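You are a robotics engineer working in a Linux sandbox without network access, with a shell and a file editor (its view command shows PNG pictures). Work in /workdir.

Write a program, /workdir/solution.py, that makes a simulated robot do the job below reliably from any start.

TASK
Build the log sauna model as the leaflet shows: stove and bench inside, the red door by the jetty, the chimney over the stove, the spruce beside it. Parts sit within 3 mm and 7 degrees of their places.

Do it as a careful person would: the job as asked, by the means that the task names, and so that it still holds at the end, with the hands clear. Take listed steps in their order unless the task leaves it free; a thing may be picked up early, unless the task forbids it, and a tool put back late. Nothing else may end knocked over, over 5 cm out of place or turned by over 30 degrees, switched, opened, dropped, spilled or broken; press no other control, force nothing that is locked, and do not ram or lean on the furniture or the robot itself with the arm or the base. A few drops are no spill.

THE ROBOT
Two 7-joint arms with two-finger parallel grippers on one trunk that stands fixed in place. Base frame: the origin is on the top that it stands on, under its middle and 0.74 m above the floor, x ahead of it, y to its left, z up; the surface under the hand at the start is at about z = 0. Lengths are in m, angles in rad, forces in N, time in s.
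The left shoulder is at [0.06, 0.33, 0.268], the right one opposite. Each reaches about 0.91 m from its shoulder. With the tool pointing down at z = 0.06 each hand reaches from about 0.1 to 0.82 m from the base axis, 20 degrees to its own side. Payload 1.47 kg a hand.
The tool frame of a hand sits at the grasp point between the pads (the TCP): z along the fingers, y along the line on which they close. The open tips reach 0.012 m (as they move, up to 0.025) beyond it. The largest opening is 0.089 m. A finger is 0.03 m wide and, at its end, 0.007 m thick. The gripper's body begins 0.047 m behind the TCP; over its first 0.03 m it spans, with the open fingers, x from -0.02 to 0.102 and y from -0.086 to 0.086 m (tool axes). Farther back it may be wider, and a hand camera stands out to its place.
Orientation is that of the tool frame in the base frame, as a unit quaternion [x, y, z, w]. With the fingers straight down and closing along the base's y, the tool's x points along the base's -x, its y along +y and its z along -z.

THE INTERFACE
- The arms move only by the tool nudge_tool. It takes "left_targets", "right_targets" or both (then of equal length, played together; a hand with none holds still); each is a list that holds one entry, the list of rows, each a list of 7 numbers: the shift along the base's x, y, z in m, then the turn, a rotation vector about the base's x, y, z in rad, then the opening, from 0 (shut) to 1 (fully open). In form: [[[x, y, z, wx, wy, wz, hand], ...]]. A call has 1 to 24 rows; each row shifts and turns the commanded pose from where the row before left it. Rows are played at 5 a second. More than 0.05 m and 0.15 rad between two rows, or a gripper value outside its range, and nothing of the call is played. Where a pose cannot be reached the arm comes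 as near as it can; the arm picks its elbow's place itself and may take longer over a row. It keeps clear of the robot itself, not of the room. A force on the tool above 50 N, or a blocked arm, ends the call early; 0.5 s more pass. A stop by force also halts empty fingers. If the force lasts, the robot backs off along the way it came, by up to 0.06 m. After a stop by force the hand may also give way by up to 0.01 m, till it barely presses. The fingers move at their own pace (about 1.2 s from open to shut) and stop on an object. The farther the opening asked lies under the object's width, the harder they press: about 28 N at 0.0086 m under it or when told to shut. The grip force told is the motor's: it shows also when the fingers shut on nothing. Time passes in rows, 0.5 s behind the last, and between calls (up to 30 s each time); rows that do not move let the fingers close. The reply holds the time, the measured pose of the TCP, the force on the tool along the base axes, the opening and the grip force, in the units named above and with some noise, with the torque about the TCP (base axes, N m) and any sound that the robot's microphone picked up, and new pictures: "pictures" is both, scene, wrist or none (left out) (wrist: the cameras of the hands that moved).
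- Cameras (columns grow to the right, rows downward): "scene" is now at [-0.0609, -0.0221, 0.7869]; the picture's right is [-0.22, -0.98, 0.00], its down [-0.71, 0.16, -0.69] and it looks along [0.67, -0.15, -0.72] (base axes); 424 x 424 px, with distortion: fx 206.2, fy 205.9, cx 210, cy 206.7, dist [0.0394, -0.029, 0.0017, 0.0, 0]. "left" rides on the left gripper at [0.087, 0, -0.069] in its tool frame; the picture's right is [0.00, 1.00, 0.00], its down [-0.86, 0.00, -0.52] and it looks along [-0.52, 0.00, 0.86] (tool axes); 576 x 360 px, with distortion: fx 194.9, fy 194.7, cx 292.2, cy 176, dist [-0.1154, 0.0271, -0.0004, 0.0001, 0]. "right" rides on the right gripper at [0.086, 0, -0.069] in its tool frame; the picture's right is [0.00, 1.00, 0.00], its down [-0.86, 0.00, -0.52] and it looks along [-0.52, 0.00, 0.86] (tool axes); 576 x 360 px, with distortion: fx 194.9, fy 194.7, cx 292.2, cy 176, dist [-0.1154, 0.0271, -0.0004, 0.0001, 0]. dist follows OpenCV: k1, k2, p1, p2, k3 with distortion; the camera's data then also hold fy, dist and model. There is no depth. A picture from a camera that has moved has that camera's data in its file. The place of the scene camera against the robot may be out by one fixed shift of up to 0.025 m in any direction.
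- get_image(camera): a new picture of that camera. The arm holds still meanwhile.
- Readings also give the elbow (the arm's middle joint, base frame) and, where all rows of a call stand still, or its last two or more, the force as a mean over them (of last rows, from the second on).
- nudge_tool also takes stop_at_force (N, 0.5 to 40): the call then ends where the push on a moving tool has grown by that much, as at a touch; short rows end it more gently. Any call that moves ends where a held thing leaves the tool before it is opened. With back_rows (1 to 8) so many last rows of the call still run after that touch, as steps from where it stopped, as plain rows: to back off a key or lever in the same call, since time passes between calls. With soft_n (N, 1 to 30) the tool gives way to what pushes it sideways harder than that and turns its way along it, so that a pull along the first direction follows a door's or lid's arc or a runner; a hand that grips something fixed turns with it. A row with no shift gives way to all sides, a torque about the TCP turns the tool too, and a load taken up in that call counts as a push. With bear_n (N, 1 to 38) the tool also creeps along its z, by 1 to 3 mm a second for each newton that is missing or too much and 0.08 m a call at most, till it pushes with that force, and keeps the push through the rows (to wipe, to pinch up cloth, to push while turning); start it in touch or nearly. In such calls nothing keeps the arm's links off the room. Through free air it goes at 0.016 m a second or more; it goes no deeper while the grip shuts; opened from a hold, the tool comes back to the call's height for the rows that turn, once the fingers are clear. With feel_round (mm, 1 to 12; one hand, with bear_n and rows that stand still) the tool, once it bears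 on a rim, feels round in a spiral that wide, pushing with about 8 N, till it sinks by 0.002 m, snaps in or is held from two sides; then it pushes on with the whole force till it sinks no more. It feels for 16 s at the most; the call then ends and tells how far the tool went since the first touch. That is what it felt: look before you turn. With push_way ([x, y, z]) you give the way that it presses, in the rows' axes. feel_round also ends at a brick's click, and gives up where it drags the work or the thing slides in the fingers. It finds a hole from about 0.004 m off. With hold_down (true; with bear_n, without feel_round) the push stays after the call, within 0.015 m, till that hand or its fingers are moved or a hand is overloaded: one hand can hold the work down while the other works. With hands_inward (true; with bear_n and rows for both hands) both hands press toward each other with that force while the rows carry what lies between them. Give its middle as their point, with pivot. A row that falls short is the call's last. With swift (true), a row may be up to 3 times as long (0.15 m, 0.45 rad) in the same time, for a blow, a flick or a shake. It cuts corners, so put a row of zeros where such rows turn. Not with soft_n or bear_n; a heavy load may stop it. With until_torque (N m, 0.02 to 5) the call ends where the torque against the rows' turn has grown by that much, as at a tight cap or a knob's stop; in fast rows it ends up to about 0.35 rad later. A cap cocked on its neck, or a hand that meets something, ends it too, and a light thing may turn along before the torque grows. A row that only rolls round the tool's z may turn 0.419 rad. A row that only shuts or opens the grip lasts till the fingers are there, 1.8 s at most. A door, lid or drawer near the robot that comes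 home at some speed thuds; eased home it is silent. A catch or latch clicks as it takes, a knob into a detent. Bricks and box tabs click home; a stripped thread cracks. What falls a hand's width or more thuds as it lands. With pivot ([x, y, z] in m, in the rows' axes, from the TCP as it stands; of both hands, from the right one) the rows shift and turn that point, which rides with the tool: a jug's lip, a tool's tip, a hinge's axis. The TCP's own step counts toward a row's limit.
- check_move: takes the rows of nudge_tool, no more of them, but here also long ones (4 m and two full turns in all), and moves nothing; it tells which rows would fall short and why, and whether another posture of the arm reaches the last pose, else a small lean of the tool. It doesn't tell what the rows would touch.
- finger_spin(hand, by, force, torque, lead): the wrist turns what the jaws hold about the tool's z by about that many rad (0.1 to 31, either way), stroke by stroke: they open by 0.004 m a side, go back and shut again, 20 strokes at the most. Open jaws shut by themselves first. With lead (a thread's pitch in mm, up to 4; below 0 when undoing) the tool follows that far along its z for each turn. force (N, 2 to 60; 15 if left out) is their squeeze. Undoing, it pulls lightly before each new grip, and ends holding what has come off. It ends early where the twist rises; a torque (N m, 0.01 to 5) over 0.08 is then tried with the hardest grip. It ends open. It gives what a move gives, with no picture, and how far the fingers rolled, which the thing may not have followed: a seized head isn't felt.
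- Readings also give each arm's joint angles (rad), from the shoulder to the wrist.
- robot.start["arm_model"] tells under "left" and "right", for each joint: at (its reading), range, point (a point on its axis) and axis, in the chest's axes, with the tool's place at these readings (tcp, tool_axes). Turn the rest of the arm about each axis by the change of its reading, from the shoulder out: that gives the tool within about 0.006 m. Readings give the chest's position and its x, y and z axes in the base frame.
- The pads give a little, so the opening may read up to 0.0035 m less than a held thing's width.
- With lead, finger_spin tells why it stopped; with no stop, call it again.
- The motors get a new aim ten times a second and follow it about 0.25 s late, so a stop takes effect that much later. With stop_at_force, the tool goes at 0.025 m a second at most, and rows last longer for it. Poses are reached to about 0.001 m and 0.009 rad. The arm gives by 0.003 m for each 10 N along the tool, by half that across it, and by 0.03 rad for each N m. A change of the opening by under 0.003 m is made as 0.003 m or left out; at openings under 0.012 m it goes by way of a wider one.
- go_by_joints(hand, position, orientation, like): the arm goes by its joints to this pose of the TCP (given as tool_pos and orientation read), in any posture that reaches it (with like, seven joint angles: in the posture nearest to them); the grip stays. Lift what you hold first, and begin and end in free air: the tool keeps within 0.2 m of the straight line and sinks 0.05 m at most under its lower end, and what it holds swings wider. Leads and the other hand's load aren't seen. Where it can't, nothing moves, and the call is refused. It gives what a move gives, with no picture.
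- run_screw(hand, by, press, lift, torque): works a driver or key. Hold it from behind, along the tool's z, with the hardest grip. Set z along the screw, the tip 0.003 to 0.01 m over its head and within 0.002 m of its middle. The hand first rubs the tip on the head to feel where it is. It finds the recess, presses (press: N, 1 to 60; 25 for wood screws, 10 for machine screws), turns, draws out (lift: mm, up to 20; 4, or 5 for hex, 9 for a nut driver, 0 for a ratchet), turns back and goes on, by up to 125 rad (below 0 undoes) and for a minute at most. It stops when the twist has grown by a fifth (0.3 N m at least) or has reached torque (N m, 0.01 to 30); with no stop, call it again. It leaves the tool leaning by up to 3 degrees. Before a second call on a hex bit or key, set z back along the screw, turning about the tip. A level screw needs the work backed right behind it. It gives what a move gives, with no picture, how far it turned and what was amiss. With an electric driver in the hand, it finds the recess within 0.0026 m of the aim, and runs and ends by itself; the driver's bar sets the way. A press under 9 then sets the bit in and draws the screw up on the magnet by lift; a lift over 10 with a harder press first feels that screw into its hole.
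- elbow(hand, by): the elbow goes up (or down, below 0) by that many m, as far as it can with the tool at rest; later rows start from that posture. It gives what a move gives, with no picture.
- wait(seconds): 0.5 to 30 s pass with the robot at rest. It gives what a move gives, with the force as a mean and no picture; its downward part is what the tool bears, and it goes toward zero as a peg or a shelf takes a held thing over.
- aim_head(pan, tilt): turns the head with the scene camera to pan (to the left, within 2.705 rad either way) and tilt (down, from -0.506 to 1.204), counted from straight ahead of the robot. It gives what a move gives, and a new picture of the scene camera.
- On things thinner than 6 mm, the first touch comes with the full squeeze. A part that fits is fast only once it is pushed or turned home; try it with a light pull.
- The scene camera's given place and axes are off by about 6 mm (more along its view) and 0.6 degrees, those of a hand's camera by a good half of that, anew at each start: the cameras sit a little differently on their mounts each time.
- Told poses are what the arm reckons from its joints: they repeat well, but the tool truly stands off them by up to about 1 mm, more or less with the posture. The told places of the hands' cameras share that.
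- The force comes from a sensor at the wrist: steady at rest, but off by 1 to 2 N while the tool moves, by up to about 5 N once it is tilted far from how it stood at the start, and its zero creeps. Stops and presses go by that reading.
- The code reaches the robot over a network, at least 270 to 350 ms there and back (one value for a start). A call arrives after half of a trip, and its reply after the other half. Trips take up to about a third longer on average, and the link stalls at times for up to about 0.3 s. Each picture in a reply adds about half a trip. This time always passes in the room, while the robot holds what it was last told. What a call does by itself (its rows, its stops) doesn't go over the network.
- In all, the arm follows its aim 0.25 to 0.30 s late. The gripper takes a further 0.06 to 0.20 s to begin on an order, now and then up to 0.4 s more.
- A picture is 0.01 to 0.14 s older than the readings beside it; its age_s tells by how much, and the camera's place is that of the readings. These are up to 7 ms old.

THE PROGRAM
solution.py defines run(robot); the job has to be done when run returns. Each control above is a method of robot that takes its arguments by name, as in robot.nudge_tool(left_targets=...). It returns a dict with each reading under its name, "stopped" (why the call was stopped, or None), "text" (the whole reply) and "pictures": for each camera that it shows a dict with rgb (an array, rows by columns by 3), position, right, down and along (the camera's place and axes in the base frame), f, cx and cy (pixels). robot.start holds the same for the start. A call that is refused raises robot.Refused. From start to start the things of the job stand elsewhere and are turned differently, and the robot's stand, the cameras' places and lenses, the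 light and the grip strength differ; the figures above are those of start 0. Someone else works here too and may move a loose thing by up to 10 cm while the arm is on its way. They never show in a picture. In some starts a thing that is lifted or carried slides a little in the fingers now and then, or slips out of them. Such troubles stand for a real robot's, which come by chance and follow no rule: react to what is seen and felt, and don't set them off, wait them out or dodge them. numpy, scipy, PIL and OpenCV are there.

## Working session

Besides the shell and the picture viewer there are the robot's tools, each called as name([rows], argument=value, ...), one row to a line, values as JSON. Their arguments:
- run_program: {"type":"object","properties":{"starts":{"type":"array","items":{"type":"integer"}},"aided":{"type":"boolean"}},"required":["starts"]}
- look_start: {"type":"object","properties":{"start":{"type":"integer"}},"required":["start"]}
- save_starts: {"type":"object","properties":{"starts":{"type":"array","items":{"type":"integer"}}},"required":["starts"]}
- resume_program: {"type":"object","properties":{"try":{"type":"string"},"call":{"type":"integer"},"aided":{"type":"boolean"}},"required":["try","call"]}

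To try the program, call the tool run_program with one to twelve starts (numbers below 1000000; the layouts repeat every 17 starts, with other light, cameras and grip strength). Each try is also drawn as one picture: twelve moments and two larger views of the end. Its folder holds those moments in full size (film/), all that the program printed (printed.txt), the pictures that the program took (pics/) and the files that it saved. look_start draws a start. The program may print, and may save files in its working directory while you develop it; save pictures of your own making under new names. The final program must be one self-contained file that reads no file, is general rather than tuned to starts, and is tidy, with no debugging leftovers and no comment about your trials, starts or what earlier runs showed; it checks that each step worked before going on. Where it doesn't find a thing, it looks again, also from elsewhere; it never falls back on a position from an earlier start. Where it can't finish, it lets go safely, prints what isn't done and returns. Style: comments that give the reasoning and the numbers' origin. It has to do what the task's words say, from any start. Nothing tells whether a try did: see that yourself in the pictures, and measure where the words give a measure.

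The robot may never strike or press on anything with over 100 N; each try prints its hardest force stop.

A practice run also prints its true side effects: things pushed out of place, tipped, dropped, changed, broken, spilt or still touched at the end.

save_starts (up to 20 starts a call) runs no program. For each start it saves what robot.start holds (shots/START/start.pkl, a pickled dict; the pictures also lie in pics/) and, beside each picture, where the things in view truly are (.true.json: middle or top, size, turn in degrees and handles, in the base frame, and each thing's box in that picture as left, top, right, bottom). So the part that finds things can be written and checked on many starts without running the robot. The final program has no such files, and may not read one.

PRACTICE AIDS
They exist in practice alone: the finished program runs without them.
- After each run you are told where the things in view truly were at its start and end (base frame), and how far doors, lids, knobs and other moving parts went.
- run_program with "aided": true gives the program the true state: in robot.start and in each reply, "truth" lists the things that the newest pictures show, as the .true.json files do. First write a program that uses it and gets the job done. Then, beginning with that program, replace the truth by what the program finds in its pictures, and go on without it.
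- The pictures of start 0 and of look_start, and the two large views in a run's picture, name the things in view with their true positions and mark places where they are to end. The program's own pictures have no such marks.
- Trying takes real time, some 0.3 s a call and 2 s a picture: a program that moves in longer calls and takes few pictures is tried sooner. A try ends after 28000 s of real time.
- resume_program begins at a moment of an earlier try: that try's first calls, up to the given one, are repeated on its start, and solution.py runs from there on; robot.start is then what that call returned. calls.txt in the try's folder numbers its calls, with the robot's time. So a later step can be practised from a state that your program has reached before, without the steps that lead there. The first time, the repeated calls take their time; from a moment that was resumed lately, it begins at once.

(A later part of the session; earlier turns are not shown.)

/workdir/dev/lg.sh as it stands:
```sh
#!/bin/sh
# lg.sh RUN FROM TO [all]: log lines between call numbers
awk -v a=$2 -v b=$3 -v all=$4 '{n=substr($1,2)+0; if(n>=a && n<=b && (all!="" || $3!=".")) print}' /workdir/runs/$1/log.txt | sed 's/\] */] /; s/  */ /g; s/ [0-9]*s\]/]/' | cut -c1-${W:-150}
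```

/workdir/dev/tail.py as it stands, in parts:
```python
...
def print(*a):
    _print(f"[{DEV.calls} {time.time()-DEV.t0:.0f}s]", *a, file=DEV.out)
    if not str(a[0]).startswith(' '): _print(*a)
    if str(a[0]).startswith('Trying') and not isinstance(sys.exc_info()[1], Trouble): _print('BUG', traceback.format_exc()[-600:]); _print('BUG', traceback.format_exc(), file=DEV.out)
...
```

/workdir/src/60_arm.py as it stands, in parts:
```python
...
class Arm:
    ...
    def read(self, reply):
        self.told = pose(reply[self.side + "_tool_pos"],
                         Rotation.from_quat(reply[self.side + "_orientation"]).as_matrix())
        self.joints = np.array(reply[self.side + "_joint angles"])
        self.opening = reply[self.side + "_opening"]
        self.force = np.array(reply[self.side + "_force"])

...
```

run_program(starts=[34,36,37,38,40,41], aided=true)

```text
start 34: the program ran to its end; ended at 1068 s after 484 calls; force stops 0; side effects: none; picture: runs/021_start34/film.png
truly, at the start (base frame, m): sauna plinth middle [0.486, -0.16, 0.015], turned 87.0 degrees; model stove middle [0.671, -0.539, 0.027], turned -178.0 degrees; model sauna bench middle [0.621, -0.489, 0.025], turned 103.0 degrees; door log middle [0.67, 0.085, 0.019], turned 90.0 degrees; long log middle [0.626, 0.085, 0.019], turned 90.0 degrees; short log middle [0.648, -0.331, 0.019], turned -83.0 degrees; short log middle [0.601, -0.376, 0.019], turned 91.0 degrees; door log middle [0.582, 0.085, 0.019], turned 90.0 degrees; long log middle [0.538, 0.085, 0.019], turned 90.0 degrees; short log middle [0.555, -0.377, 0.019], turned 91.0 degrees; short log middle [0.509, -0.378, 0.019], turned 91.0 degrees; door log middle [0.494, 0.085, 0.019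], turned 90.0 degrees; long log middle [0.45, 0.085, 0.019], turned 90.0 degrees; model gable middle [0.463, -0.379, 0.03], turned 91.0 degrees; model gable middle [0.417, -0.38, 0.03], turned 91.0 degrees; model roof middle [0.39, -0.57, 0.035], turned 88.0 degrees
truly, at the end (base frame, m): sauna plinth middle [0.486, -0.16, 0.015], turned 87.0 degrees; door log middle [0.509, -0.183, 0.071], turned -93.0 degrees; long log middle [0.425, -0.179, 0.071], turned -93.0 degrees; short log middle [0.464, -0.242, 0.041], turned -3.0 degrees; short log middle [0.464, -0.243, 0.061], turned 177.0 degrees; door log middle [0.509, -0.183, 0.031], turned -93.0 degrees; long log middle [0.426, -0.178, 0.051], turned 87.0 degrees; short log middle [0.471, -0.119, 0.041], turned 177.0 degrees; door log middle [0.509, -0.183, 0.051], turned 87.0 degrees; long log middle [0.426, -0.178, 0.031], turned -93.0 degrees; model gable middle [0.464, -0.242, 0.092], turned -3.0 degrees; model roof middle [0.467, -0.181, 0.101], turned 88.0 degrees; model chimney middle [0.468, -0.146, 0.14], turned 87.0 degrees; model spruce middle [0.461, -0.066, 0.047], turned 176.0 degrees; junior t-shirt middle [0.31, 0.561, 0.039], its own corners (two of the hem, then the upper outer ends) [[0.315, 0.642, 0.006], [0.333, 0.566, 0.005], [0.212, 0.545, 0.005], [0.383, 0.622, 0.007]], the middle of its top edge [0.257, 0.469, 0.006], 17% lying open; shirt tub middle [0.3, 0.57, 0.045], turned 180.0 degrees
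The sauna is built.
end: built 17 1342s cpu 128s rss 413

start 36: the program ran to its end; ended at 1481 s after 663 calls; force stops 0; side effects: none; picture: runs/021_start36/film.png
truly, at the start (base frame, m): sauna plinth middle [0.589, -0.444, 0.015], turned -15.0 degrees; model stove middle [0.722, -0.874, 0.011], turned 13.0 degrees; model sauna bench middle [0.622, -0.782, 0.025], turned 100.0 degrees; door log middle [0.67, -0.215, 0.019], turned 90.0 degrees; long log middle [0.626, -0.215, 0.019], turned 90.0 degrees; short log middle [0.653, -0.676, 0.019], turned 90.0 degrees; short log middle [0.607, -0.676, 0.019], turned 90.0 degrees; door log middle [0.582, -0.215, 0.019], turned 90.0 degrees; long log middle [0.538, -0.215, 0.019], turned 90.0 degrees; short log middle [0.561, -0.676, 0.019], turned 90.0 degrees; short log middle [0.515, -0.676, 0.019], turned 90.0 degrees; door log middle [0.494, -0.215, 0.019], turned 90.0 degrees; long log middle [0.45, -0.215, 0.019], turned 90.0 degrees; model gable middle [0.469, -0.676, 0.03], turned 90.0 degrees; model gable middle [0.423, -0.676, 0.03], turned 90.0 degrees; model roof middle [0.47, -0.867, 0.039], turned -41.0 degrees
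truly, at the end (base frame, m): sauna plinth middle [0.589, -0.444, 0.015], turned -15.0 degrees; model stove middle [0.606, -0.43, 0.031], turned -15.0 degrees; model sauna bench middle [0.541, -0.413, 0.029], turned -15.0 degrees; door log middle [0.562, -0.462, 0.051], turned -15.0 degrees; short log middle [0.633, -0.437, 0.041], turned -105.0 degrees; short log middle [0.513, -0.405, 0.041], turned -105.0 degrees; door log middle [0.562, -0.461, 0.031], turned 165.0 degrees; long log middle [0.584, -0.38, 0.071], turned -15.0 degrees; short log middle [0.633, -0.437, 0.061], turned 75.0 degrees; short log middle [0.513, -0.405, 0.061], turned 75.0 degrees; door log middle [0.562, -0.461, 0.071], turned -15.0 degrees; model gable middle [0.513, -0.405, 0.092], turned -105.0 degrees; model gable middle [0.633, -0.437, 0.092], turned -105.0 degrees; model roof middle [0.572, -0.421, 0.101], turned -15.0 degrees; model chimney middle [0.606, -0.43, 0.14], turned 75.0 degrees; model spruce middle [0.686, -0.438, 0.047], turned -14.0 degrees
Trying again, since the stove did not show where it had been seen.
Trying again, since the robot refused a move: it found no way there; nothing moved.
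Trying again, since the stove sits in the fingers in no way that can be made out.
Trying again, since the chimney does not go down into its place.
The sauna is built.
end: built 17 1756s cpu 146s rss 396

start 37: the program ran to its end; ended at 1208 s after 541 calls; force stops 0; side effects: none; picture: runs/021_start37/film.png
truly, at the start (base frame, m): sauna plinth middle [0.536, -0.151, 0.015], turned 3.0 degrees; model stove middle [0.73, -0.578, 0.011], turned -168.0 degrees; model sauna bench middle [0.644, -0.525, 0.025], turned 91.0 degrees; door log middle [0.657, 0.088, 0.019], turned 94.0 degrees; long log middle [0.613, 0.085, 0.019], turned 94.0 degrees; short log middle [0.675, -0.434, 0.019], turned 109.0 degrees; short log middle [0.61, -0.377, 0.019], turned 91.0 degrees; door log middle [0.569, 0.082, 0.019], turned 94.0 degrees; long log middle [0.525, 0.078, 0.019], turned 94.0 degrees; short log middle [0.564, -0.377, 0.019], turned 91.0 degrees; short log middle [0.518, -0.377, 0.019], turned 91.0 degrees; door log middle [0.481, 0.075, 0.019], turned 94.0 degrees; long log middle [0.437, 0.072, 0.019], turned 94.0 degrees; model gable middle [0.472, -0.378, 0.03], turned 91.0 degrees; model gable middle [0.426, -0.378, 0.03], turned 91.0 degrees; model roof middle [0.432, -0.61, 0.035], turned -175.0 degrees
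truly, at the end (base frame, m): sauna plinth middle [0.536, -0.151, 0.015], turned 3.0 degrees; door log middle [0.517, -0.177, 0.071], turned -176.0 degrees; long log middle [0.511, -0.093, 0.071], turned 4.0 degrees; short log middle [0.575, -0.131, 0.061], turned 94.0 degrees; short log middle [0.576, -0.131, 0.041], turned 93.0 degrees; door log middle [0.516, -0.176, 0.031], turned -176.0 degrees; long log middle [0.511, -0.092, 0.051], turned 3.0 degrees; short log middle [0.452, -0.138, 0.041], turned 93.0 degrees; short log middle [0.451, -0.139, 0.061], turned 94.0 degrees; door log middle [0.516, -0.176, 0.051], turned 3.0 degrees; long log middle [0.511, -0.093, 0.031], turned 4.0 degrees; model roof middle [0.512, -0.135, 0.101], turned 4.0 degrees; model chimney middle [0.547, -0.133, 0.14], turned -177.0 degrees; model spruce middle [0.626, -0.116, 0.047], turned 94.0 degrees; junior t-shirt middle [0.31, 0.561, 0.039], its own corners (two of the hem, then the upper outer ends) [[0.315, 0.642, 0.006], [0.333, 0.566, 0.005], [0.212, 0.545, 0.005], [0.383, 0.622, 0.007]], the middle of its top edge [0.257, 0.469, 0.006], 17% lying open; shirt tub middle [0.3, 0.57, 0.045], turned 180.0 degrees
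Trying again, since stopped (right hand): the arm was blocked (hand on something outside); the commanded pose is now the measured one.
Trying again, since the roof has slipped out of the fingers.
The sauna is built.
end: built 17 1500s cpu 154s rss 389

start 38: the program ran to its end; ended at 1872 s after 808 calls; force stops 0; side effects: none; picture: runs/021_start38/film.png
truly, at the start (base frame, m): sauna plinth middle [0.549, -0.461, 0.015], turned 85.0 degrees; model stove middle [0.667, -0.947, 0.011], turned 179.0 degrees; model sauna bench middle [0.619, -0.793, 0.025], turned 165.0 degrees; door log middle [0.67, -0.215, 0.019], turned 90.0 degrees; long log middle [0.626, -0.215, 0.019], turned 90.0 degrees; short log middle [0.653, -0.676, 0.019], turned 90.0 degrees; short log middle [0.607, -0.676, 0.019], turned 90.0 degrees; door log middle [0.582, -0.215, 0.019], turned 90.0 degrees; long log middle [0.538, -0.215, 0.019], turned 90.0 degrees; short log middle [0.561, -0.676, 0.019], turned 90.0 degrees; short log middle [0.515, -0.676, 0.019], turned 90.0 degrees; door log middle [0.494, -0.215, 0.019], turned 90.0 degrees; long log middle [0.45, -0.215, 0.019], turned 90.0 degrees; model gable middle [0.469, -0.676, 0.03], turned 90.0 degrees; model gable middle [0.409, -0.693, 0.03], turned -63.0 degrees; model roof middle [0.42, -0.897, 0.035], turned 138.0 degrees
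truly, at the end (base frame, m): sauna plinth middle [0.549, -0.461, 0.015], turned 85.0 degrees; door log middle [0.571, -0.485, 0.071], turned 85.0 degrees; long log middle [0.487, -0.477, 0.031], turned 85.0 degrees; short log middle [0.535, -0.419, 0.041], turned -5.0 degrees; short log middle [0.535, -0.42, 0.061], turned 175.0 degrees; door log middle [0.571, -0.485, 0.031], turned 85.0 degrees; long log middle [0.487, -0.478, 0.051], turned 85.0 degrees; short log middle [0.524, -0.543, 0.061], turned 175.0 degrees; short log middle [0.523, -0.543, 0.041], turned -5.0 degrees; door log middle [0.571, -0.485, 0.051], turned 85.0 degrees; long log middle [0.488, -0.478, 0.071], turned 85.0 degrees; model gable middle [0.524, -0.543, 0.092], turned 175.0 degrees; model gable middle [0.535, -0.419, 0.092], turned -5.0 degrees; model roof middle [0.53, -0.481, 0.101], turned 85.0 degrees; model chimney middle [0.533, -0.447, 0.14], turned -95.0 degrees; model spruce middle [0.527, -0.366, 0.047], turned 176.0 degrees
Trying again, since the fingers did not get hold of the short log.
Trying again, since the short log has slipped out of the fingers.
Trying again, since the chimney has slipped out of the fingers.
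Trying again, since the chimney has slipped out of the fingers.
Trying again, since the robot refused a move: it found no way there; nothing moved.
Trying again, since the robot refused a move: it found no way there; nothing moved.
Trying again, since the robot refused a move: it found no way there; nothing moved.
Trying again, since the robot refused a move: it found no way there; nothing moved.
Trying again, since the robot refused a move: it found no way there; nothing moved.
The sauna is built.
end: built 17 2148s cpu 224s rss 1134

start 40: the program ran to its end; ended at 1046 s after 468 calls; force stops 0; side effects: none; picture: runs/021_start40/film.png
truly, at the start (base frame, m): sauna plinth middle [0.46, -0.363, 0.015], turned -91.0 degrees; model stove middle [0.668, -0.813, 0.027], turned -113.0 degrees; model sauna bench middle [0.606, -0.781, 0.025], turned 87.0 degrees; door log middle [0.668, -0.116, 0.019], turned 93.0 degrees; long log middle [0.624, -0.118, 0.019], turned 93.0 degrees; short log middle [0.663, -0.541, 0.019], turned 84.0 degrees; short log middle [0.607, -0.576, 0.019], turned 90.0 degrees; door log middle [0.58, -0.12, 0.019], turned 93.0 degrees; long log middle [0.536, -0.122, 0.019], turned 93.0 degrees; short log middle [0.561, -0.576, 0.019], turned 90.0 degrees; short log middle [0.515, -0.576, 0.019], turned 90.0 degrees; door log middle [0.492, -0.124, 0.019], turned 93.0 degrees; long log middle [0.448, -0.126, 0.019], turned 93.0 degrees; model gable middle [0.469, -0.576, 0.03], turned 90.0 degrees; model gable middle [0.406, -0.598, 0.03], turned -56.0 degrees; model roof middle [0.448, -0.782, 0.037], turned 93.0 degrees
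truly, at the end (base frame, m): sauna plinth middle [0.46, -0.363, 0.015], turned -91.0 degrees; door log middle [0.437, -0.34, 0.071], turned -92.0 degrees; long log middle [0.52, -0.342, 0.031], turned -92.0 degrees; short log middle [0.477, -0.404, 0.061], turned -1.0 degrees; short log middle [0.477, -0.403, 0.041], turned -1.0 degrees; door log middle [0.437, -0.34, 0.051], turned -91.0 degrees; long log middle [0.521, -0.343, 0.071], turned -92.0 degrees; short log middle [0.48, -0.279, 0.041], turned 179.0 degrees; short log middle [0.481, -0.28, 0.061], turned -1.0 degrees; door log middle [0.436, -0.34, 0.031], turned -92.0 degrees; long log middle [0.521, -0.342, 0.051], turned -91.0 degrees; model gable middle [0.482, -0.279, 0.092], turned 178.0 degrees; model gable middle [0.478, -0.404, 0.092], turned -2.0 degrees; model roof middle [0.48, -0.341, 0.101], turned -92.0 degrees; model chimney middle [0.479, -0.376, 0.14], turned 89.0 degrees; model spruce middle [0.488, -0.456, 0.047], turned -2.0 degrees
The sauna is built.
end: built 17 1330s cpu 124s rss 403

start 41: the program ran to its end; ended at 1211 s after 565 calls; force stops 0; side effects: none; picture: runs/021_start41/film.png
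truly, at the start (base frame, m): sauna plinth middle [0.47, 0.131, 0.015], turned 90.0 degrees; model stove middle [0.688, -0.344, 0.018], turned -41.0 degrees; model sauna bench middle [0.701, -0.27, 0.021], turned -70.0 degrees; door log middle [0.683, 0.4, 0.018], turned -115.0 degrees; long log middle [0.618, 0.372, 0.019], turned 89.0 degrees; short log middle [0.696, -0.023, 0.016], turned -127.0 degrees; short log middle [0.602, -0.059, 0.019], turned -79.0 degrees; door log middle [0.574, 0.372, 0.019], turned 89.0 degrees; long log middle [0.53, 0.373, 0.019], turned 89.0 degrees; short log middle [0.561, -0.076, 0.019], turned 90.0 degrees; short log middle [0.515, -0.076, 0.019], turned 90.0 degrees; door log middle [0.486, 0.373, 0.019], turned 89.0 degrees; long log middle [0.442, 0.374, 0.019], turned 89.0 degrees; model gable middle [0.469, -0.076, 0.03], turned 90.0 degrees; model gable middle [0.423, -0.076, 0.03], turned 90.0 degrees; model roof middle [0.43, -0.307, 0.035], turned 170.0 degrees
truly, at the end (base frame, m): sauna plinth middle [0.47, 0.131, 0.015], turned 90.0 degrees; door log middle [0.495, 0.109, 0.051], turned 90.0 degrees; long log middle [0.41, 0.109, 0.071], turned 90.0 degrees; door log middle [0.495, 0.109, 0.031], turned -90.0 degrees; long log middle [0.411, 0.108, 0.031], turned -89.0 degrees; short log middle [0.453, 0.047, 0.061], turned 180.0 degrees; short log middle [0.453, 0.047, 0.041], turned 180.0 degrees; door log middle [0.494, 0.109, 0.071], turned 90.0 degrees; long log middle [0.411, 0.109, 0.051], turned 91.0 degrees; model gable middle [0.452, 0.046, 0.092], turned 0.0 degrees; model roof middle [0.452, 0.108, 0.101], turned 90.0 degrees; model chimney middle [0.451, 0.143, 0.14], turned -180.0 degrees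; model spruce middle [0.44, 0.223, 0.047], turned -180.0 degrees; shirt tub middle [0.3, 0.87, 0.045], turned 180.0 degrees
Trying again, since the door log has slipped out of the fingers.
Trying again, since the spruce has slipped out of the fingers.
The sauna is built.
end: built 17 1518s cpu 166s rss 436
```

```bash
cd /workdir; tail -3 /tmp/mem.log; for s in 36 37 38 41; do echo == $s; grep -n "Trying" runs/021_start$s/log.txt | cut -c1-170; done
```

```text
06:14:08 3675 0.00
06:14:38 3675 0.00
06:15:08 3675 0.00
== 36
245:[146 526s] Trying again, since the stove did not show where it had been seen.
299:[183 624s] Trying again, since the robot refused a move: it found no way there; nothing moved.
310:[189 650s] Trying again, since the stove sits in the fingers in no way that can be made out.
891:[588 1578s] Trying again, since the chimney does not go down into its place.
== 37
208:[120 487s] Trying again, since stopped (right hand): the arm was blocked (hand on something outside); the commanded pose is now the measured one.
693:[452 1251s] Trying again, since the roof has slipped out of the fingers.
== 38
473:[310 932s] Trying again, since the fingers did not get hold of the short log.
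525:[345 1010s] Trying again, since the short log has slipped out of the fingers.
915:[606 1617s] Trying again, since the chimney has slipped out of the fingers.
979:[646 1710s] Trying again, since the chimney has slipped out of the fingers.
1040:[682 1802s] Trying again, since the robot refused a move: it found no way there; nothing moved.
1049:[685 1813s] Trying again, since the robot refused a move: it found no way there; nothing moved.
1055:[686 1818s] Trying again, since the robot refused a move: it found no way there; nothing moved.
1062:[688 1828s] Trying again, since the robot refused a move: it found no way there; nothing moved.
1068:[689 1831s] Trying again, since the robot refused a move: it found no way there; nothing moved.
== 41
226:[135 509s] Trying again, since the door log has slipped out of the fingers.
759:[496 1312s] Trying again, since the spruce has slipped out of the fingers.
```

```bash
cd /workdir && W=200 dev/lg.sh 021_start38 590 720 | cut -c1-190
```

```text
[591] short -0.1 [ 0.4 0.1 -0.1 -0.6 -1.4 5.5] [-0.7 0.5 2.2]
[595] let go 0.89 [ 0.1 0.1 -0.4 3.2 -0.7 -6.7]
[595] == step 15 chimney 0
[595] take right chimney [404, -259, 29] yaw 1 tilt 0 s0.67 cost 3.6 final True handover False slant [0, 0] grip [-0. 0. 59.] w 20
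[595] way r [-0.15 0.12 -0.17 2.02 0.03 1. 1.32] [ 0.2 -0.21 0. 2.63 -0. 0.72 -1.39]
[597] confirm True chimney [404, -260, 29] yaw -0 tilt 0 s0.76 [ -0.2 -0.7 -0.4 0.4 -0.1 -30.1] 0
[604] load 0.98 [-0.2 -0.2 -0. -1.1 -2.2 -1.7] 19.8
[604] way r [ 0.18 -0.21 0.02 2.63 0.01 0.72 -1.38] [-0.18 0.05 -0.06 1.99 -0. 1.09 1.42]
[606] Trying again, since the chimney has slipped out of the fingers.
[606] == step 15 chimney 1
[606] unload right chimney True False
[606] find_near chimney [ 455. -310. 0.]
[607] way r [ 0.03 -0.21 0.01 2.34 0.01 1.01 -0.44] [ 0.01 -0.08 0. 2.37 0. 0.85 -2.35]
[609] way r [ 0.15 -0.08 -0.14 2.37 -0.01 0.86 -2.34] [ 0.08 -0.21 0. 2.51 -0. 0.85 0.47]
[611] way r [ 0.05 -0.21 0.03 2.5 0.01 0.85 0.47] [ 0. -0.05 -1. 1.77 0. 1.44 0. ]
[612] way l [-0.03 -0.05 -0.97 1.77 0. 1.44 -0. ] [ 0.62 0.45 0.61 2.08 0.87 -0.38 2.05]
[617] note find_near chimney [564, -258, 18] yaw -179 tilt 89 s0.46
[617] examine chimney [564, -258, 18] yaw -179 tilt 89 s0.46
[617] way l [ 0.52 0.7 0.73 2.09 0.67 -0.59 2.1 ] [ 0.57 0.89 0.52 1.18 -0.52 0.88 1.14]
[622] way l [ 0.6 0.95 0.44 1.23 -0.51 0.77 1.16] [ 0.47 0.82 0.5 1.45 -0.74 0.4 -2.6 ]
[626] way l [ 0.48 0.9 0.45 1.45 -0.84 0.33 -2.52] [ 0.56 0.95 0.47 1.07 -0.46 0.92 -1.33]
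[630] confirm True chimney [565, -258, 18] yaw -174 tilt 89 s0.54 [ 1.5 -0.5 -0.1 -2.1 -0.5 -2.2] 0
[630] note examine chimney [565, -258, 18] yaw -172 tilt 89 s0.54
[630] way l [ 0.57 1. 0.44 1.1 -0.47 0.83 -1.32] [ 0. -0.05 -1. 1.77 0. 1.44 0. ]
[633] way r [-0.15 -0.04 -0.86 1.77 0.01 1.44 -0. ] [-0.19 0.06 -0.09 2.04 0.01 1.04 -0.28]
[635] way r [-0.17 0.06 -0.1 2.04 0. 1.05 -0.27] [-0.17 -0.14 -0.04 2.37 -0.04 0.61 2.17]
[637] plinth 0.93 [ 0.2 -0. -0. -0. -0. -0.5]
[637] inspect roof 0.88 [-0.4 0.1 0.6 -3.6 2.4 2. ]
[637] == step 15 chimney 1
[637] take right chimney [565, -258, 18] yaw -172 tilt 89 s0.54 cost 6.5 final True handover False slant [44, 45] grip [-24. -0. 44.] w 20
[637] way r [-0.19 -0.13 -0.02 2.37 -0.03 0.61 2.17] [ 0.3 -0.01 0. 2.69 0.52 -0.33 -0.33]
[640] confirm True chimney [564, -258, 18] yaw -172 tilt 88 s0.62 [-1.3 0.8 -0.3 -0. 0.1 5.4] 0
[646] Trying again, since the chimney has slipped out of the fingers.
[646] == step 15 chimney 2
[646] unload right chimney True False
[646] find_near chimney [ 541. -259. 0.]
[647] way r [ 0.2 0.26 0.02 2.7 0.19 -0.58 -0.05] [0.19 0.1 0. 2.16 0. 0.88 0.97]
[650] way r [ 0.23 0.1 -0.04 2.15 -0. 0.88 0.97] [ 0.09 -0.14 0. 2.57 0.04 0.41 -1.52]
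[652] way r [ 0.11 -0.14 -0.02 2.57 0.04 0.41 -1.51] [ 0.2 -0.1 0. 2.51 -0.04 0.43 2.19]
[654] note find_near chimney [562, -265, 18] yaw -169 tilt 88 s0.48
[654] examine chimney [562, -265, 18] yaw -169 tilt 88 s0.48
[654] way r [ 0.05 -0.1 0.15 2.51 -0. 0.43 2.17] [0.17 0.23 0. 2.12 0. 0.79 0.96]
[657] way r [ 0.17 0.27 0. 2.13 -0. 0.74 0.96] [ 0.08 0.02 0. 2.42 0.04 0.4 -1.53]
[661] way r [ 0.07 0.15 0.01 2.45 0.04 0.24 -1.53] [ 0.17 0.06 0. 2.37 -0.03 0.41 2.17]
[665] confirm True chimney [562, -265, 18] yaw -169 tilt 89 s0.59 [ 0.1 0.1 -0.1 0.3 -1. 3.7] 0
[665] note examine chimney [562, -265, 18] yaw -168 tilt 89 s0.59
[665] way r [ 0.24 0.17 -0.06 2.4 -0.02 0.27 2.16] [-0.18 0.07 -0.06 2.03 0. 1.04 0.55]
[668] way r [-0.01 0.07 -0.23 2.03 0.01 1.05 0.54] [-0.2 -0.15 -0.12 2.39 -0. 0.6 -1.89]
[670] plinth 0.96 [-0.3 -0.1 -0. -0. 0. -0.9]
[670] inspect roof 0.9 [-0. 0.1 0.4 -3.6 0.8 1.6]
[670] == step 15 chimney 2
[670] take right chimney [562, -265, 18] yaw -168 tilt 89 s0.59 cost 6.7 final True handover False slant [44, 45] grip [-24. -0. 44.] w 20
[670] way r [-0.14 -0.15 -0.18 2.38 -0.02 0.61 -1.88] [-0.14 -0.07 0. 2.59 -1.17 -0.26 0.89]
[673] confirm True chimney [562, -264, 18] yaw -169 tilt 89 s0.62 [-0.1 0.1 0.1 -0.1 0.2 -6.9] 0
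[680] load 1.0 [-0. -0.3 0.2 -2.8 -0.2 -0. ] 19.8
[680] way r [-0.1 0.26 0.14 2.71 -0.18 -0.58 -0. ] [-0.33 0.33 -0.32 1.72 0.74 1.61 0.84]
[681] refused leg [-0.31 -0.07 0.24 2.19 -2.49 -0.34 2.33] [-0.2 0.15 -0.18 2. 0.75 1.12 0.35]
[682] Trying again, since the robot refused a move: it found no way there; nothing moved.
[682] == step 15 chimney 3
[682] unload right chimney False False
[682] way r [ 0.31 0.93 -1.24 1.51 -1.75 -1.65 3.06] [ 0.13 0.18 0. 2. -0.8 1.29 -0.98]
[683] refused leg [ 0.26 0.75 -0.95 1.62 -1.58 -1.01 2.23] [ 0.24 0.62 -0.73 1.72 -1.36 -0.44 1.41]
[684] refused leg [ 0.42 0.78 -1.03 1.66 -1.34 -0.62 1.58] [ 0.2 0.45 -0.45 1.83 -1.14 0.24 0.47]
[685] Trying again, since the robot refused a move: it found no way there; nothing moved.
[685] == step 15 chimney 4
[685] unload right chimney False False
[685] way r [ 0.6 1.11 -1.42 1.31 -2.02 -0.66 2.01] [ 0.86 0.02 0. 2.39 -1.34 0.59 -1.16]
[685] refused leg [ 0.6 1.11 -1.42 1.31 -2.02 -0.66 2.01] [ 0.73 0.58 -0.73 1.84 -1.69 -0.05 0.47]
[686] Trying again, since the robot refused a move: it found no way there; nothing moved.
[686] == step 15 chimney 5
[686] unload right chimney False False
[686] way r [ 0.87 0.74 -0.92 1.66 -2.2 -0.22 1.13] [ 0.07 -0.25 -0.13 2.61 1.46 -0.05 1.69]
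[686] refused leg [ 0.87 0.74 -0.92 1.66 -2.2 -0.22 1.13] [ 0.44 0.2 -0.5 2.17 -0.24 -0.13 1.44]
[688] Trying again, since the robot refused a move: it found no way there; nothing moved.
[688] == step 15 chimney 6
[688] unload right chimney False False
[688] way r [ 0.89 0.7 -1.38 1.8 -1.58 -0.63 3.06] [0.48 1.02 0. 0.62 0.41 2.18 0.6 ]
[688] refused leg [ 0.89 0.7 -1.38 1.8 -1.58 -0.63 3.06] [ 0.8 0.77 -1.06 1.53 -1.12 0.02 2.49]
[689] Trying again, since the robot refused a move: it found no way there; nothing moved.
[689] == step 15 chimney 7
[689] unload right chimney False False
[689] way r [ 0.9 0.73 -1.39 1.78 -1.56 -0.62 3.07] [ 0.07 -0.25 -0.13 2.61 1.46 -0.05 1.69]
[689] refused leg [ 0.9 0.73 -1.39 1.78 -1.56 -0.62 3.07] [ 0.58 0.35 -0.91 2.1 -0.4 -0.4 2.54]
[690] refused leg [ 0.64 0.4 -1.03 2.07 -0.59 -0.42 2.76] [ 0.2 -0.1 -0.33 2.48 0.99 -0.14 1.9 ]
[693] load 0.99 [ 0.5 -0. 0. -0.2 -1.1 -0.2] 19.8
[693] plinth 0.93 [ 0. 0.2 -0. -0. 0. -2.8]
[697] short 0.8 [ 0.5 -0.6 0.8 2.1 -5. -0.4] [-1.4 1.1 0. ]
[701] let go 0.98 [ 0.2 -0.3 0.3 1.1 -2.8 3.3]
[701] == step 16 spruce 0
[701] way r [ 0.06 -0.24 -0.13 2.6 1.45 -0.05 1.7 ] [ 0.39 -0.07 0. 1.87 -0.03 1.2 0.21]
[704] way r [ 0.29 -0.07 0.09 1.87 -0.02 1.2 0.2 ] [-0.16 -0.16 -0.04 1.96 0.01 1.19 -0.1 ]
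[706] sweep; missing 0 []
[706] way r [-0.14 -0.16 -0.05 1.96 0. 1.19 -0.1 ] [-0.48 0.38 -0.57 1.72 0.23 1.1 -0.64]
[708] way r [-0.48 0.39 -0.58 1.72 0.23 1.11 -0.64] [-0.41 0.51 -0.45 1.58 0.54 0.78 -0.73]
[710] way r [-0.42 0.51 -0.44 1.58 0.53 0.79 -0.73] [-0.35 0.21 -0.4 1.92 0.09 1.04 -0.43]
[712] way r [-0.35 0.21 -0.39 1.92 0.09 1.04 -0.42] [-0.22 0.05 -0.22 2.18 0.2 0.53 -0.38]
[714] way r [-0.2 0.05 -0.24 2.18 0.19 0.53 -0.37] [-0.18 -0.17 -0.09 2.34 -0.02 0.97 -0.12]
[716] way r [-0.13 -0.17 -0.14 2.34 -0.03 0.97 -0.12] [ 0.01 -0.11 0. 2.37 -0. 0.48 0.01]
[718] way r [ 0.01 -0.11 0. 2.37 0. 0.48 0. ] [ 0.3 -0.16 0. 2.33 0. 0.97 0.15]
[720] way r [ 0.28 -0.16 0.02 2.33 0. 0.98 0.15] [ 0.46 0.06 0. 2.17 -0.18 0.53 0.38]
```

```bash
cd /workdir && W=200 dev/lg.sh 021_start37 100 124 all | cut -c1-200
```

```text
[100] . r play/slide t283 [265.1 151.4 52.5] o22.0 [-0.1 0.1 -0.1] 
[101] . r play/slide t284 [265.3 151.9 48.4] o22.0 [-0.2 0.1 0. ] 
[102] . r play/slide t287 [265.3 152.3 31.8] o22.0 [0. 0.3 0.4] stopped in row 9 (right hand): the force on the tool changed by as much as was asked; the commanded pose now l 
[102] short -0.3 [ 0.1 0.6 -0.3 -7.2 0.8 0.4] [0. 0.3 0.4]
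[103] . r play/open_to t289 [265.2 152.2 31.7] o36.0 [ 0. 0. -0.2] 
[104] . r play/slide t291 [265. 152.3 76.8] o36.0 [-0.1 0.3 -0.4] 
[105] . r play/open_to t293 [265.6 152.3 76.7] o88.8 [-0.3 0.3 -0.2] 
[106] . r play/look t294 [265.6 152.3 76.7] o88.8 [-0.2 0.2 -0.1] 
[106] let go 0.84 [-0.1 -0.6 0.1 -0.1 -7.3 3.5]
[106] == step 0 stove 0
[106] take right stove [254, 152, 11] yaw -48 tilt 90 s0.84 cost 5.5 final True handover False slant [45, 45] grip [-23. -0. 40.] w 22
[106] way r [ 1. 0.46 0.09 1.87 0.24 0.95 -2.21] [ 1.51 0.23 0. 2.1 -0.97 1.04 2.13]
[107] . r play/slide t297 [265.2 151.5 159.9] o88.8 [-0.1 0. -0.2] 
[107] refused leg [ 0.98 0.34 0.11 1.8 0.22 1.14 -2.16] [ 1.51 0.23 0. 2.1 -0.97 1.04 2.13]
[108] . r play/slide t303 [241.9 151.7 160.8] o88.8 [-0.1 0.4 0.5] 
[109] . r play/slide t306 [233.6 152.4 160.4] o88.8 [-0.6 -0.4 0.3] 
[110] . r play/slide t311 [231.9 152. 78. ] o88.8 [-0.8 -0.3 0.3] 
[111] . r play/look t312 [231.8 152. 78.2] o88.8 [-0.8 -0.2 0.3] 
[111] confirm True stove [254, 152, 11] yaw -48 tilt 90 s0.55 [ 0.1 0.1 0.5 -0. -0.2 -9.8] 0
[112] . r play/open_to t315 [231.8 152. 78.1] o35.6 [-0.7 -0.3 0.4] 
[113] . r play/slide t317 [232.3 152.9 63.2] o35.6 [-0.3 -0.2 0.4] 
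[114] . r play/slide t319 [232.6 151.7 49.4] o35.6 [-0.6 -0.3 0.6] 
[115] . r play/slide t321 [232.5 152.1 33.4] o35.6 [-0.6 -0.2 0.6] 
[116] . r play/open_to t323 [232.5 152.1 33.4] o22.0 [-0.6 -0.1 0.8] 
[117] . r play/slide t325 [233.2 152.6 79.3] o22.0 [-0.8 -0.4 0.2] 
[118] . r play/look t326 [233.2 152.6 79.1] o22.0 [-0.8 -0.3 0.2] 
[118] load 0.88 [-0.1 -0.1 0.4 -1. 1.8 1.4] 22.0
[118] way r [ 2.26 0.55 -0.83 2.15 -0.68 0.67 2.06] [ 0.35 0.01 0. 2.41 -1.75 0.21 -1.18]
[119] . r play/slide t328 [232.7 152.4 104.3] o22.0 [-0.8 -0.5 0.3] 
[120] . r travel/go t330 [300.2 128. 95.3] o22.0 [-0.1 -0.3 0.1] stopped (right hand): the arm was blocked (hand on something outside); the commanded pose is now the measured 
[120] Trying again, since stopped (right hand): the arm was blocked (hand on something outside); the commanded pose is now the measured one.
[120] == step 0 stove 1
[120] unload right stove False False
[120] way r [ 1.96 0.3 -0.81 2.33 -0.94 0.31 1.72] [ 0.35 -0.06 0. 2.44 -1.56 0.2 -1.38]
[121] . r play/slide t332 [300. 127.9 184.8] o22.0 [-0.3 0.2 0.1] 
[122] . r travel/go t337 [497.2 -51.3 189.5] o22.0 [-0.6 -0.2 0.3] 
[123] . r travel/go t339 [ 527.5 -133.4 184.9] o22.0 [-0.7 0. 0.2] 
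[124] . r play/slide t343 [ 529.8 -133.4 99.2] o22.0 [-0.8 -0.4 0.5] 
```

```bash
cd /workdir && for f in runs/02[01]*/log.txt; do echo $f; grep -B1 "refused leg" $f | grep -v "^--" | grep -v " \. [rl] " | cut -c1-150 | head -12; done; python3 - <<'E'
import re,glob,numpy as np
n=0;cross=0;bad=0
for f in sorted(glob.glob('/workdir/runs/02[01]*/log.txt')):
    L=open(f).read().splitlines()
    W=[(i,l) for i,l in enumerate(L) if ' way ' in l and '[' in l.split('way')[1]]
    for k,(i,l) in enumerate(W):
        a=re.findall(r'\[([^\]]*)\]',l)
        if len(a)<3: continue
        s,e=(np.array(x.split(),float) for x in a[1:3]); side=l.split('way')[1].split()[0]
        nxt=[x for j,x in W[k+1:] if x.split('way')[1].split()[0]==side]
        n+=1
        if not nxt: continue
        b=re.findall(r'\[([^\]]*)\]',nxt[0]); got=np.array(b[1].split(),float)
        dev=np.abs(got-e).max()
        if s[5]*e[5]<0: cross+=1
        if s[5]*e[5]<0 or dev>0.9: print(f[14:25],a[0],side,s,e,'CROSS' if s[5]*e[5]<0 else '',('DEV',got.tolist()) if dev>0.9 else '')
print(n,cross)
E
```

```text
runs/020_start35/log.txt
[132 540s]    refused leg [-0.6   1.07 -0.31  0.71 -0.14  1.04 -2.21] [-0.4   0.96 -0.2   0.81 -0.02  1.46 -1.1 ]
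runs/020_start39/log.txt
runs/020_start43/log.txt
runs/020_start46/log.txt
runs/021_start34/log.txt
runs/021_start36/log.txt
[182 620s]    refused leg [ 0.29  0.1  -0.06  2.44  0.53  0.04  0.73] [-0.08  0.17  0.    2.64  0.24 -0.7  -0.09]
[219 728s]    refused leg [ 0.75 -0.03  0.06  2.34 -0.72  0.57 -1.77] [ 0.29  0.1  -0.01  2.52 -0.17 -0.2  -0.77]
runs/021_start37/log.txt
[107 456s]    refused leg [ 0.98  0.34  0.11  1.8   0.22  1.14 -2.16] [ 1.51  0.23  0.    2.1  -0.97  1.04  2.13]
runs/021_start38/log.txt
[681 1796s]    refused leg [-0.31 -0.07  0.24  2.19 -2.49 -0.34  2.33] [-0.2   0.15 -0.18  2.    0.75  1.12  0.35]
[683 1806s]    refused leg [ 0.26  0.75 -0.95  1.62 -1.58 -1.01  2.23] [ 0.24  0.62 -0.73  1.72 -1.36 -0.44  1.41]
[684 1810s]    refused leg [ 0.42  0.78 -1.03  1.66 -1.34 -0.62  1.58] [ 0.2   0.45 -0.45  1.83 -1.14  0.24  0.47]
[685 1814s]       way r [ 0.6   1.11 -1.42  1.31 -2.02 -0.66  2.01] [ 0.86  0.02  0.    2.39 -1.34  0.59 -1.16]
[685 1815s]    refused leg [ 0.6   1.11 -1.42  1.31 -2.02 -0.66  2.01] [ 0.73  0.58 -0.73  1.84 -1.69 -0.05  0.47]
[686 1819s]       way r [ 0.87  0.74 -0.92  1.66 -2.2  -0.22  1.13] [ 0.07 -0.25 -0.13  2.61  1.46 -0.05  1.69]
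[686 1819s]    refused leg [ 0.87  0.74 -0.92  1.66 -2.2  -0.22  1.13] [ 0.44  0.2  -0.5   2.17 -0.24 -0.13  1.44]
[688 1829s]       way r [ 0.89  0.7  -1.38  1.8  -1.58 -0.63  3.06] [0.48 1.02 0.   0.62 0.41 2.18 0.6 ]
[688 1829s]    refused leg [ 0.89  0.7  -1.38  1.8  -1.58 -0.63  3.06] [ 0.8   0.77 -1.06  1.53 -1.12  0.02  2.49]
[689 1831s]       way r [ 0.9   0.73 -1.39  1.78 -1.56 -0.62  3.07] [ 0.07 -0.25 -0.13  2.61  1.46 -0.05  1.69]
[689 1831s]    refused leg [ 0.9   0.73 -1.39  1.78 -1.56 -0.62  3.07] [ 0.58  0.35 -0.91  2.1  -0.4  -0.4   2.54]
[690 1836s]    refused leg [ 0.64  0.4  -1.03  2.07 -0.59 -0.42  2.76] [ 0.2  -0.1  -0.33  2.48  0.99 -0.14  1.9 ]
runs/021_start40/log.txt
runs/021_start41/log.txt
020_start35 249 862s r [-0.41  1.01 -0.25  1.    0.14  0.9   0.32] [-0.18  0.41 -0.1   1.79  0.38  0.96 -1.73]  ('DEV', [-0.32, 0.67, -0.18, 1.43, 0.3, 0.85, -0.63])
020_start35 441 1422s r [ 0.68  0.29 -0.02  2.19  0.04  0.36 -2.51] [ 0.75  0.1   0.    2.72  0.08 -0.58  2.63] CROSS 
020_start35 445 1443s r [ 0.69  0.43  0.05  2.66  0.05 -0.85  2.63] [ 0.76  0.15  0.    1.98 -0.21  0.81 -2.36] CROSS 
020_start39 245 863s r [-0.41  0.37 -0.44  2.03  0.22  0.8  -0.98] [-0.38  0.05 -0.47  2.8  -0.11 -0.6  -2.69] CROSS 
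020_start39 249 876s r [-0.3   0.49 -0.59  2.72 -0.24 -0.94 -2.42] [-0.33 -0.02 -0.41  2.38 -0.05  0.48  1.66] CROSS 
020_start39 354 1217s l [ 0.64  1.25  0.49  0.7  -0.11  0.86 -0.8 ] [ 0.32  0.37  0.51  2.   -0.99  0.64  1.51]  ('DEV', [0.65, 1.22, 0.49, 0.66, -0.1, 0.93, -0.78])
020_start39 568 1894s l [ 0.61  0.89  0.45  1.01 -0.35  1.31  1.78] [ 0.48  0.49  0.48  2.23  0.46 -0.5   2.26] CROSS 
020_start39 571 1906s l [ 0.48  0.49  0.48  2.23  0.47 -0.5   2.24] [ 0.39  0.39  0.43  1.71 -0.21  0.78 -1.45] CROSS 
020_start39 602 1995s l [ 0.62  0.92  0.45  0.96 -0.36  1.33  1.78] [ 0.49  0.5   0.47  2.22  0.47 -0.5   2.24] CROSS 
020_start39 605 2006s l [ 0.48  0.5   0.49  2.22  0.49 -0.5   2.21] [ 0.4   0.4   0.43  1.7  -0.22  0.78 -1.45] CROSS 
020_start39 747 2430s l [ 0.56  0.78  0.46  1.   -0.32  1.43  0.16] [ 0.37  0.25  0.41  2.47  0.09 -0.46 -2.12] CROSS 
020_start39 749 2442s l [ 0.35  0.26  0.44  2.47  0.1  -0.46 -2.14] [ 0.   -0.05 -1.    1.77  0.    1.44  0.  ] CROSS 
020_start46 65 352s l [-0.06 -0.05 -0.94  1.77  0.    1.44 -0.  ] [ 0.48  0.4   0.7   2.36  2.71  1.04 -0.57]  ('DEV', [0.82, 0.98, 0.57, 1.44, 2.26, 0.68, -0.31])
020_start46 83 426s r [-0.46  0.48 -0.47  1.47  0.22  1.24 -0.54] [-0.49  1.22 -0.38  0.94  0.66  0.18 -0.28]  ('DEV', [0.07, 1.44, -1.19, 1.2, 0.73, 0.51, 0.75])
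020_start46 196 809s r [-0.44  0.83 -0.37  1.35  0.4   0.73 -2.49] [-0.35  0.37 -0.33  2.32 -0.15 -0.43  2.31] CROSS 
020_start46 200 831s r [-0.42  0.46 -0.25  2.3  -0.1  -0.51  2.27] [-0.36  0.57 -0.34  1.57  0.24  0.74  1.18] CROSS 
020_start46 562 1961s r [-0.47  0.52 -0.55  1.81  0.45  0.62 -0.47] [-0.55  0.5  -0.59  2.27 -0.52 -0.55 -1.94] CROSS 
020_start46 566 1968s r [-0.55  0.55 -0.59  2.26 -0.5  -0.59 -1.93] [-0.46  0.56 -0.53  1.72  0.42  0.66  1.18] CROSS 
020_start46 585 2023s l [-0.16 -0.04 -0.85  1.77  0.01  1.44 -0.01] [ 0.53  0.11  0.64  2.48  0.48 -0.37  1.78] CROSS 
020_start46 589 2041s l [ 0.56  0.52  0.62  2.46  0.4  -0.73  1.71] [ 0.   -0.05 -1.    1.77  0.    1.44  0.  ] CROSS 
021_start36 180 613s r [0.54 0.25 0.   2.27 1.   0.55 1.26] [-0.08  0.17  0.    2.64  0.24 -0.7  -0.09] CROSS ('DEV', [1.07, 0.82, -1.52, 2.57, -0.67, -0.87, 1.17])
021_start36 183 624s r [ 1.07  0.82 -1.52  2.57 -0.67 -0.87  1.17] [ 0.31  0.72  0.    1.2   0.74  1.94 -2.3 ] CROSS 
021_start36 218 724s r [ 0.78  0.22 -0.02  2.34 -1.1   0.39 -1.38] [-0.09  0.19  0.    2.65  0.22 -0.75 -0.07] CROSS 
021_start36 231 763s r [-0.1   0.54 -0.    2.57  0.16 -1.02  0.  ] [-0.43  0.81 -0.32  1.09  0.05  1.08 -2.4 ] CROSS 
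021_start37 118 482s r [ 2.26  0.55 -0.83  2.15 -0.68  0.67  2.06] [ 0.35  0.01  0.    2.41 -1.75  0.21 -1.18]  ('DEV', [1.96, 0.3, -0.81, 2.33, -0.94, 0.31, 1.72])
021_start38 68 347s l [-0.26 -0.04 -0.75  1.77  0.02  1.44 -0.02] [ 0.61  0.3   0.35  2.42  2.4   1.17 -0.31]  ('DEV', [0.94, 0.93, 0.36, 1.44, 2.3, 0.78, -0.19])
021_start38 96 433s r [-0.89  0.97 -0.04  1.43 -0.24 -0.13  0.25] [-0.69  1.17 -0.49  0.63  0.49  1.1   1.37] CROSS 
021_start38 350 1024s r [-0.26  0.39 -0.09  1.76  0.04  0.99 -1.14] [-0.14 -0.07 -0.15  2.64  0.35 -0.04 -2.21] CROSS 
021_start38 352 1029s r [-0.11 -0.06 -0.17  2.64  0.38 -0.04 -2.24] [-0.2   0.13 -0.11  1.95  0.02  1.06 -1.5 ] CROSS 
021_start38 604 1612s r [ 0.18 -0.21  0.02  2.63  0.01  0.72 -1.38] [-0.18  0.05 -0.06  1.99 -0.    1.09  1.42]  ('DEV', [0.03, -0.21, 0.01, 2.34, 0.01, 1.01, -0.44])
021_start38 612 1630s l [-0.03 -0.05 -0.97  1.77  0.    1.44 -0.  ] [ 0.62  0.45  0.61  2.08  0.87 -0.38  2.05] CROSS 
021_start38 617 1642s l [ 0.52  0.7   0.73  2.09  0.67 -0.59  2.1 ] [ 0.57  0.89  0.52  1.18 -0.52  0.88  1.14] CROSS 
021_start38 637 1691s r [-0.19 -0.13 -0.02  2.37 -0.03  0.61  2.17] [ 0.3  -0.01  0.    2.69  0.52 -0.33 -0.33] CROSS 
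021_start38 647 1712s r [ 0.2   0.26  0.02  2.7   0.19 -0.58 -0.05] [0.19 0.1  0.   2.16 0.   0.88 0.97] CROSS 
021_start38 670 1769s r [-0.14 -0.15 -0.18  2.38 -0.02  0.61 -1.88] [-0.14 -0.07  0.    2.59 -1.17 -0.26  0.89] CROSS ('DEV', [-0.1, 0.26, 0.14, 2.71, -0.18, -0.58, -0.0])
021_start38 680 1791s r [-0.1   0.26  0.14  2.71 -0.18 -0.58 -0.  ] [-0.33  0.33 -0.32  1.72  0.74  1.61  0.84] CROSS ('DEV', [0.31, 0.93, -1.24, 1.51, -1.75, -1.65, 3.06])
021_start38 682 1802s r [ 0.31  0.93 -1.24  1.51 -1.75 -1.65  3.06] [ 0.13  0.18  0.    2.   -0.8   1.29 -0.98] CROSS ('DEV', [0.6, 1.11, -1.42, 1.31, -2.02, -0.66, 2.01])
021_start38 685 1814s r [ 0.6   1.11 -1.42  1.31 -2.02 -0.66  2.01] [ 0.86  0.02  0.    2.39 -1.34  0.59 -1.16] CROSS ('DEV', [0.87, 0.74, -0.92, 1.66, -2.2, -0.22, 1.13])
021_start38 686 1819s r [ 0.87  0.74 -0.92  1.66 -2.2  -0.22  1.13] [ 0.07 -0.25 -0.13  2.61  1.46 -0.05  1.69]  ('DEV', [0.89, 0.7, -1.38, 1.8, -1.58, -0.63, 3.06])
021_start38 688 1829s r [ 0.89  0.7  -1.38  1.8  -1.58 -0.63  3.06] [0.48 1.02 0.   0.62 0.41 2.18 0.6 ] CROSS ('DEV', [0.9, 0.73, -1.39, 1.78, -1.56, -0.62, 3.07])
021_start38 701 1863s r [ 0.06 -0.24 -0.13  2.6   1.45 -0.05  1.7 ] [ 0.39 -0.07  0.    1.87 -0.03  1.2   0.21] CROSS 
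021_start38 778 2089s l [-0.06 -0.05 -0.94  1.77  0.    1.44 -0.  ] [ 0.96  0.85  0.35  1.49  2.32  0.77 -0.17]  ('DEV', [0.62, 0.4, 0.32, 2.39, 2.38, 1.21, -0.36])
021_start40 50 284s r [-0.38  0.73 -0.35  1.65  0.75  0.26 -2.03] [-0.46  0.63 -0.37  1.95 -0.57 -0.38 -2.37] CROSS 
021_start40 54 302s r [-0.43  0.66 -0.41  1.94 -0.6  -0.4  -2.32] [-0.41  0.8  -0.41  1.39  0.77  0.59  2.35] CROSS 
021_start40 436 1235s r [ 0.74  0.69  0.02  1.47 -0.07  1.04  0.02] [ 0.68  0.39  0.    2.38 -0.15 -0.63  0.06] CROSS 
021_start40 447 1260s r [ 0.68  0.65  0.03  2.31 -0.08 -0.81 -0.  ] [-0.22 -0.24 -0.42  2.35  0.83  1.03  1.29] CROSS 
1172 37
```

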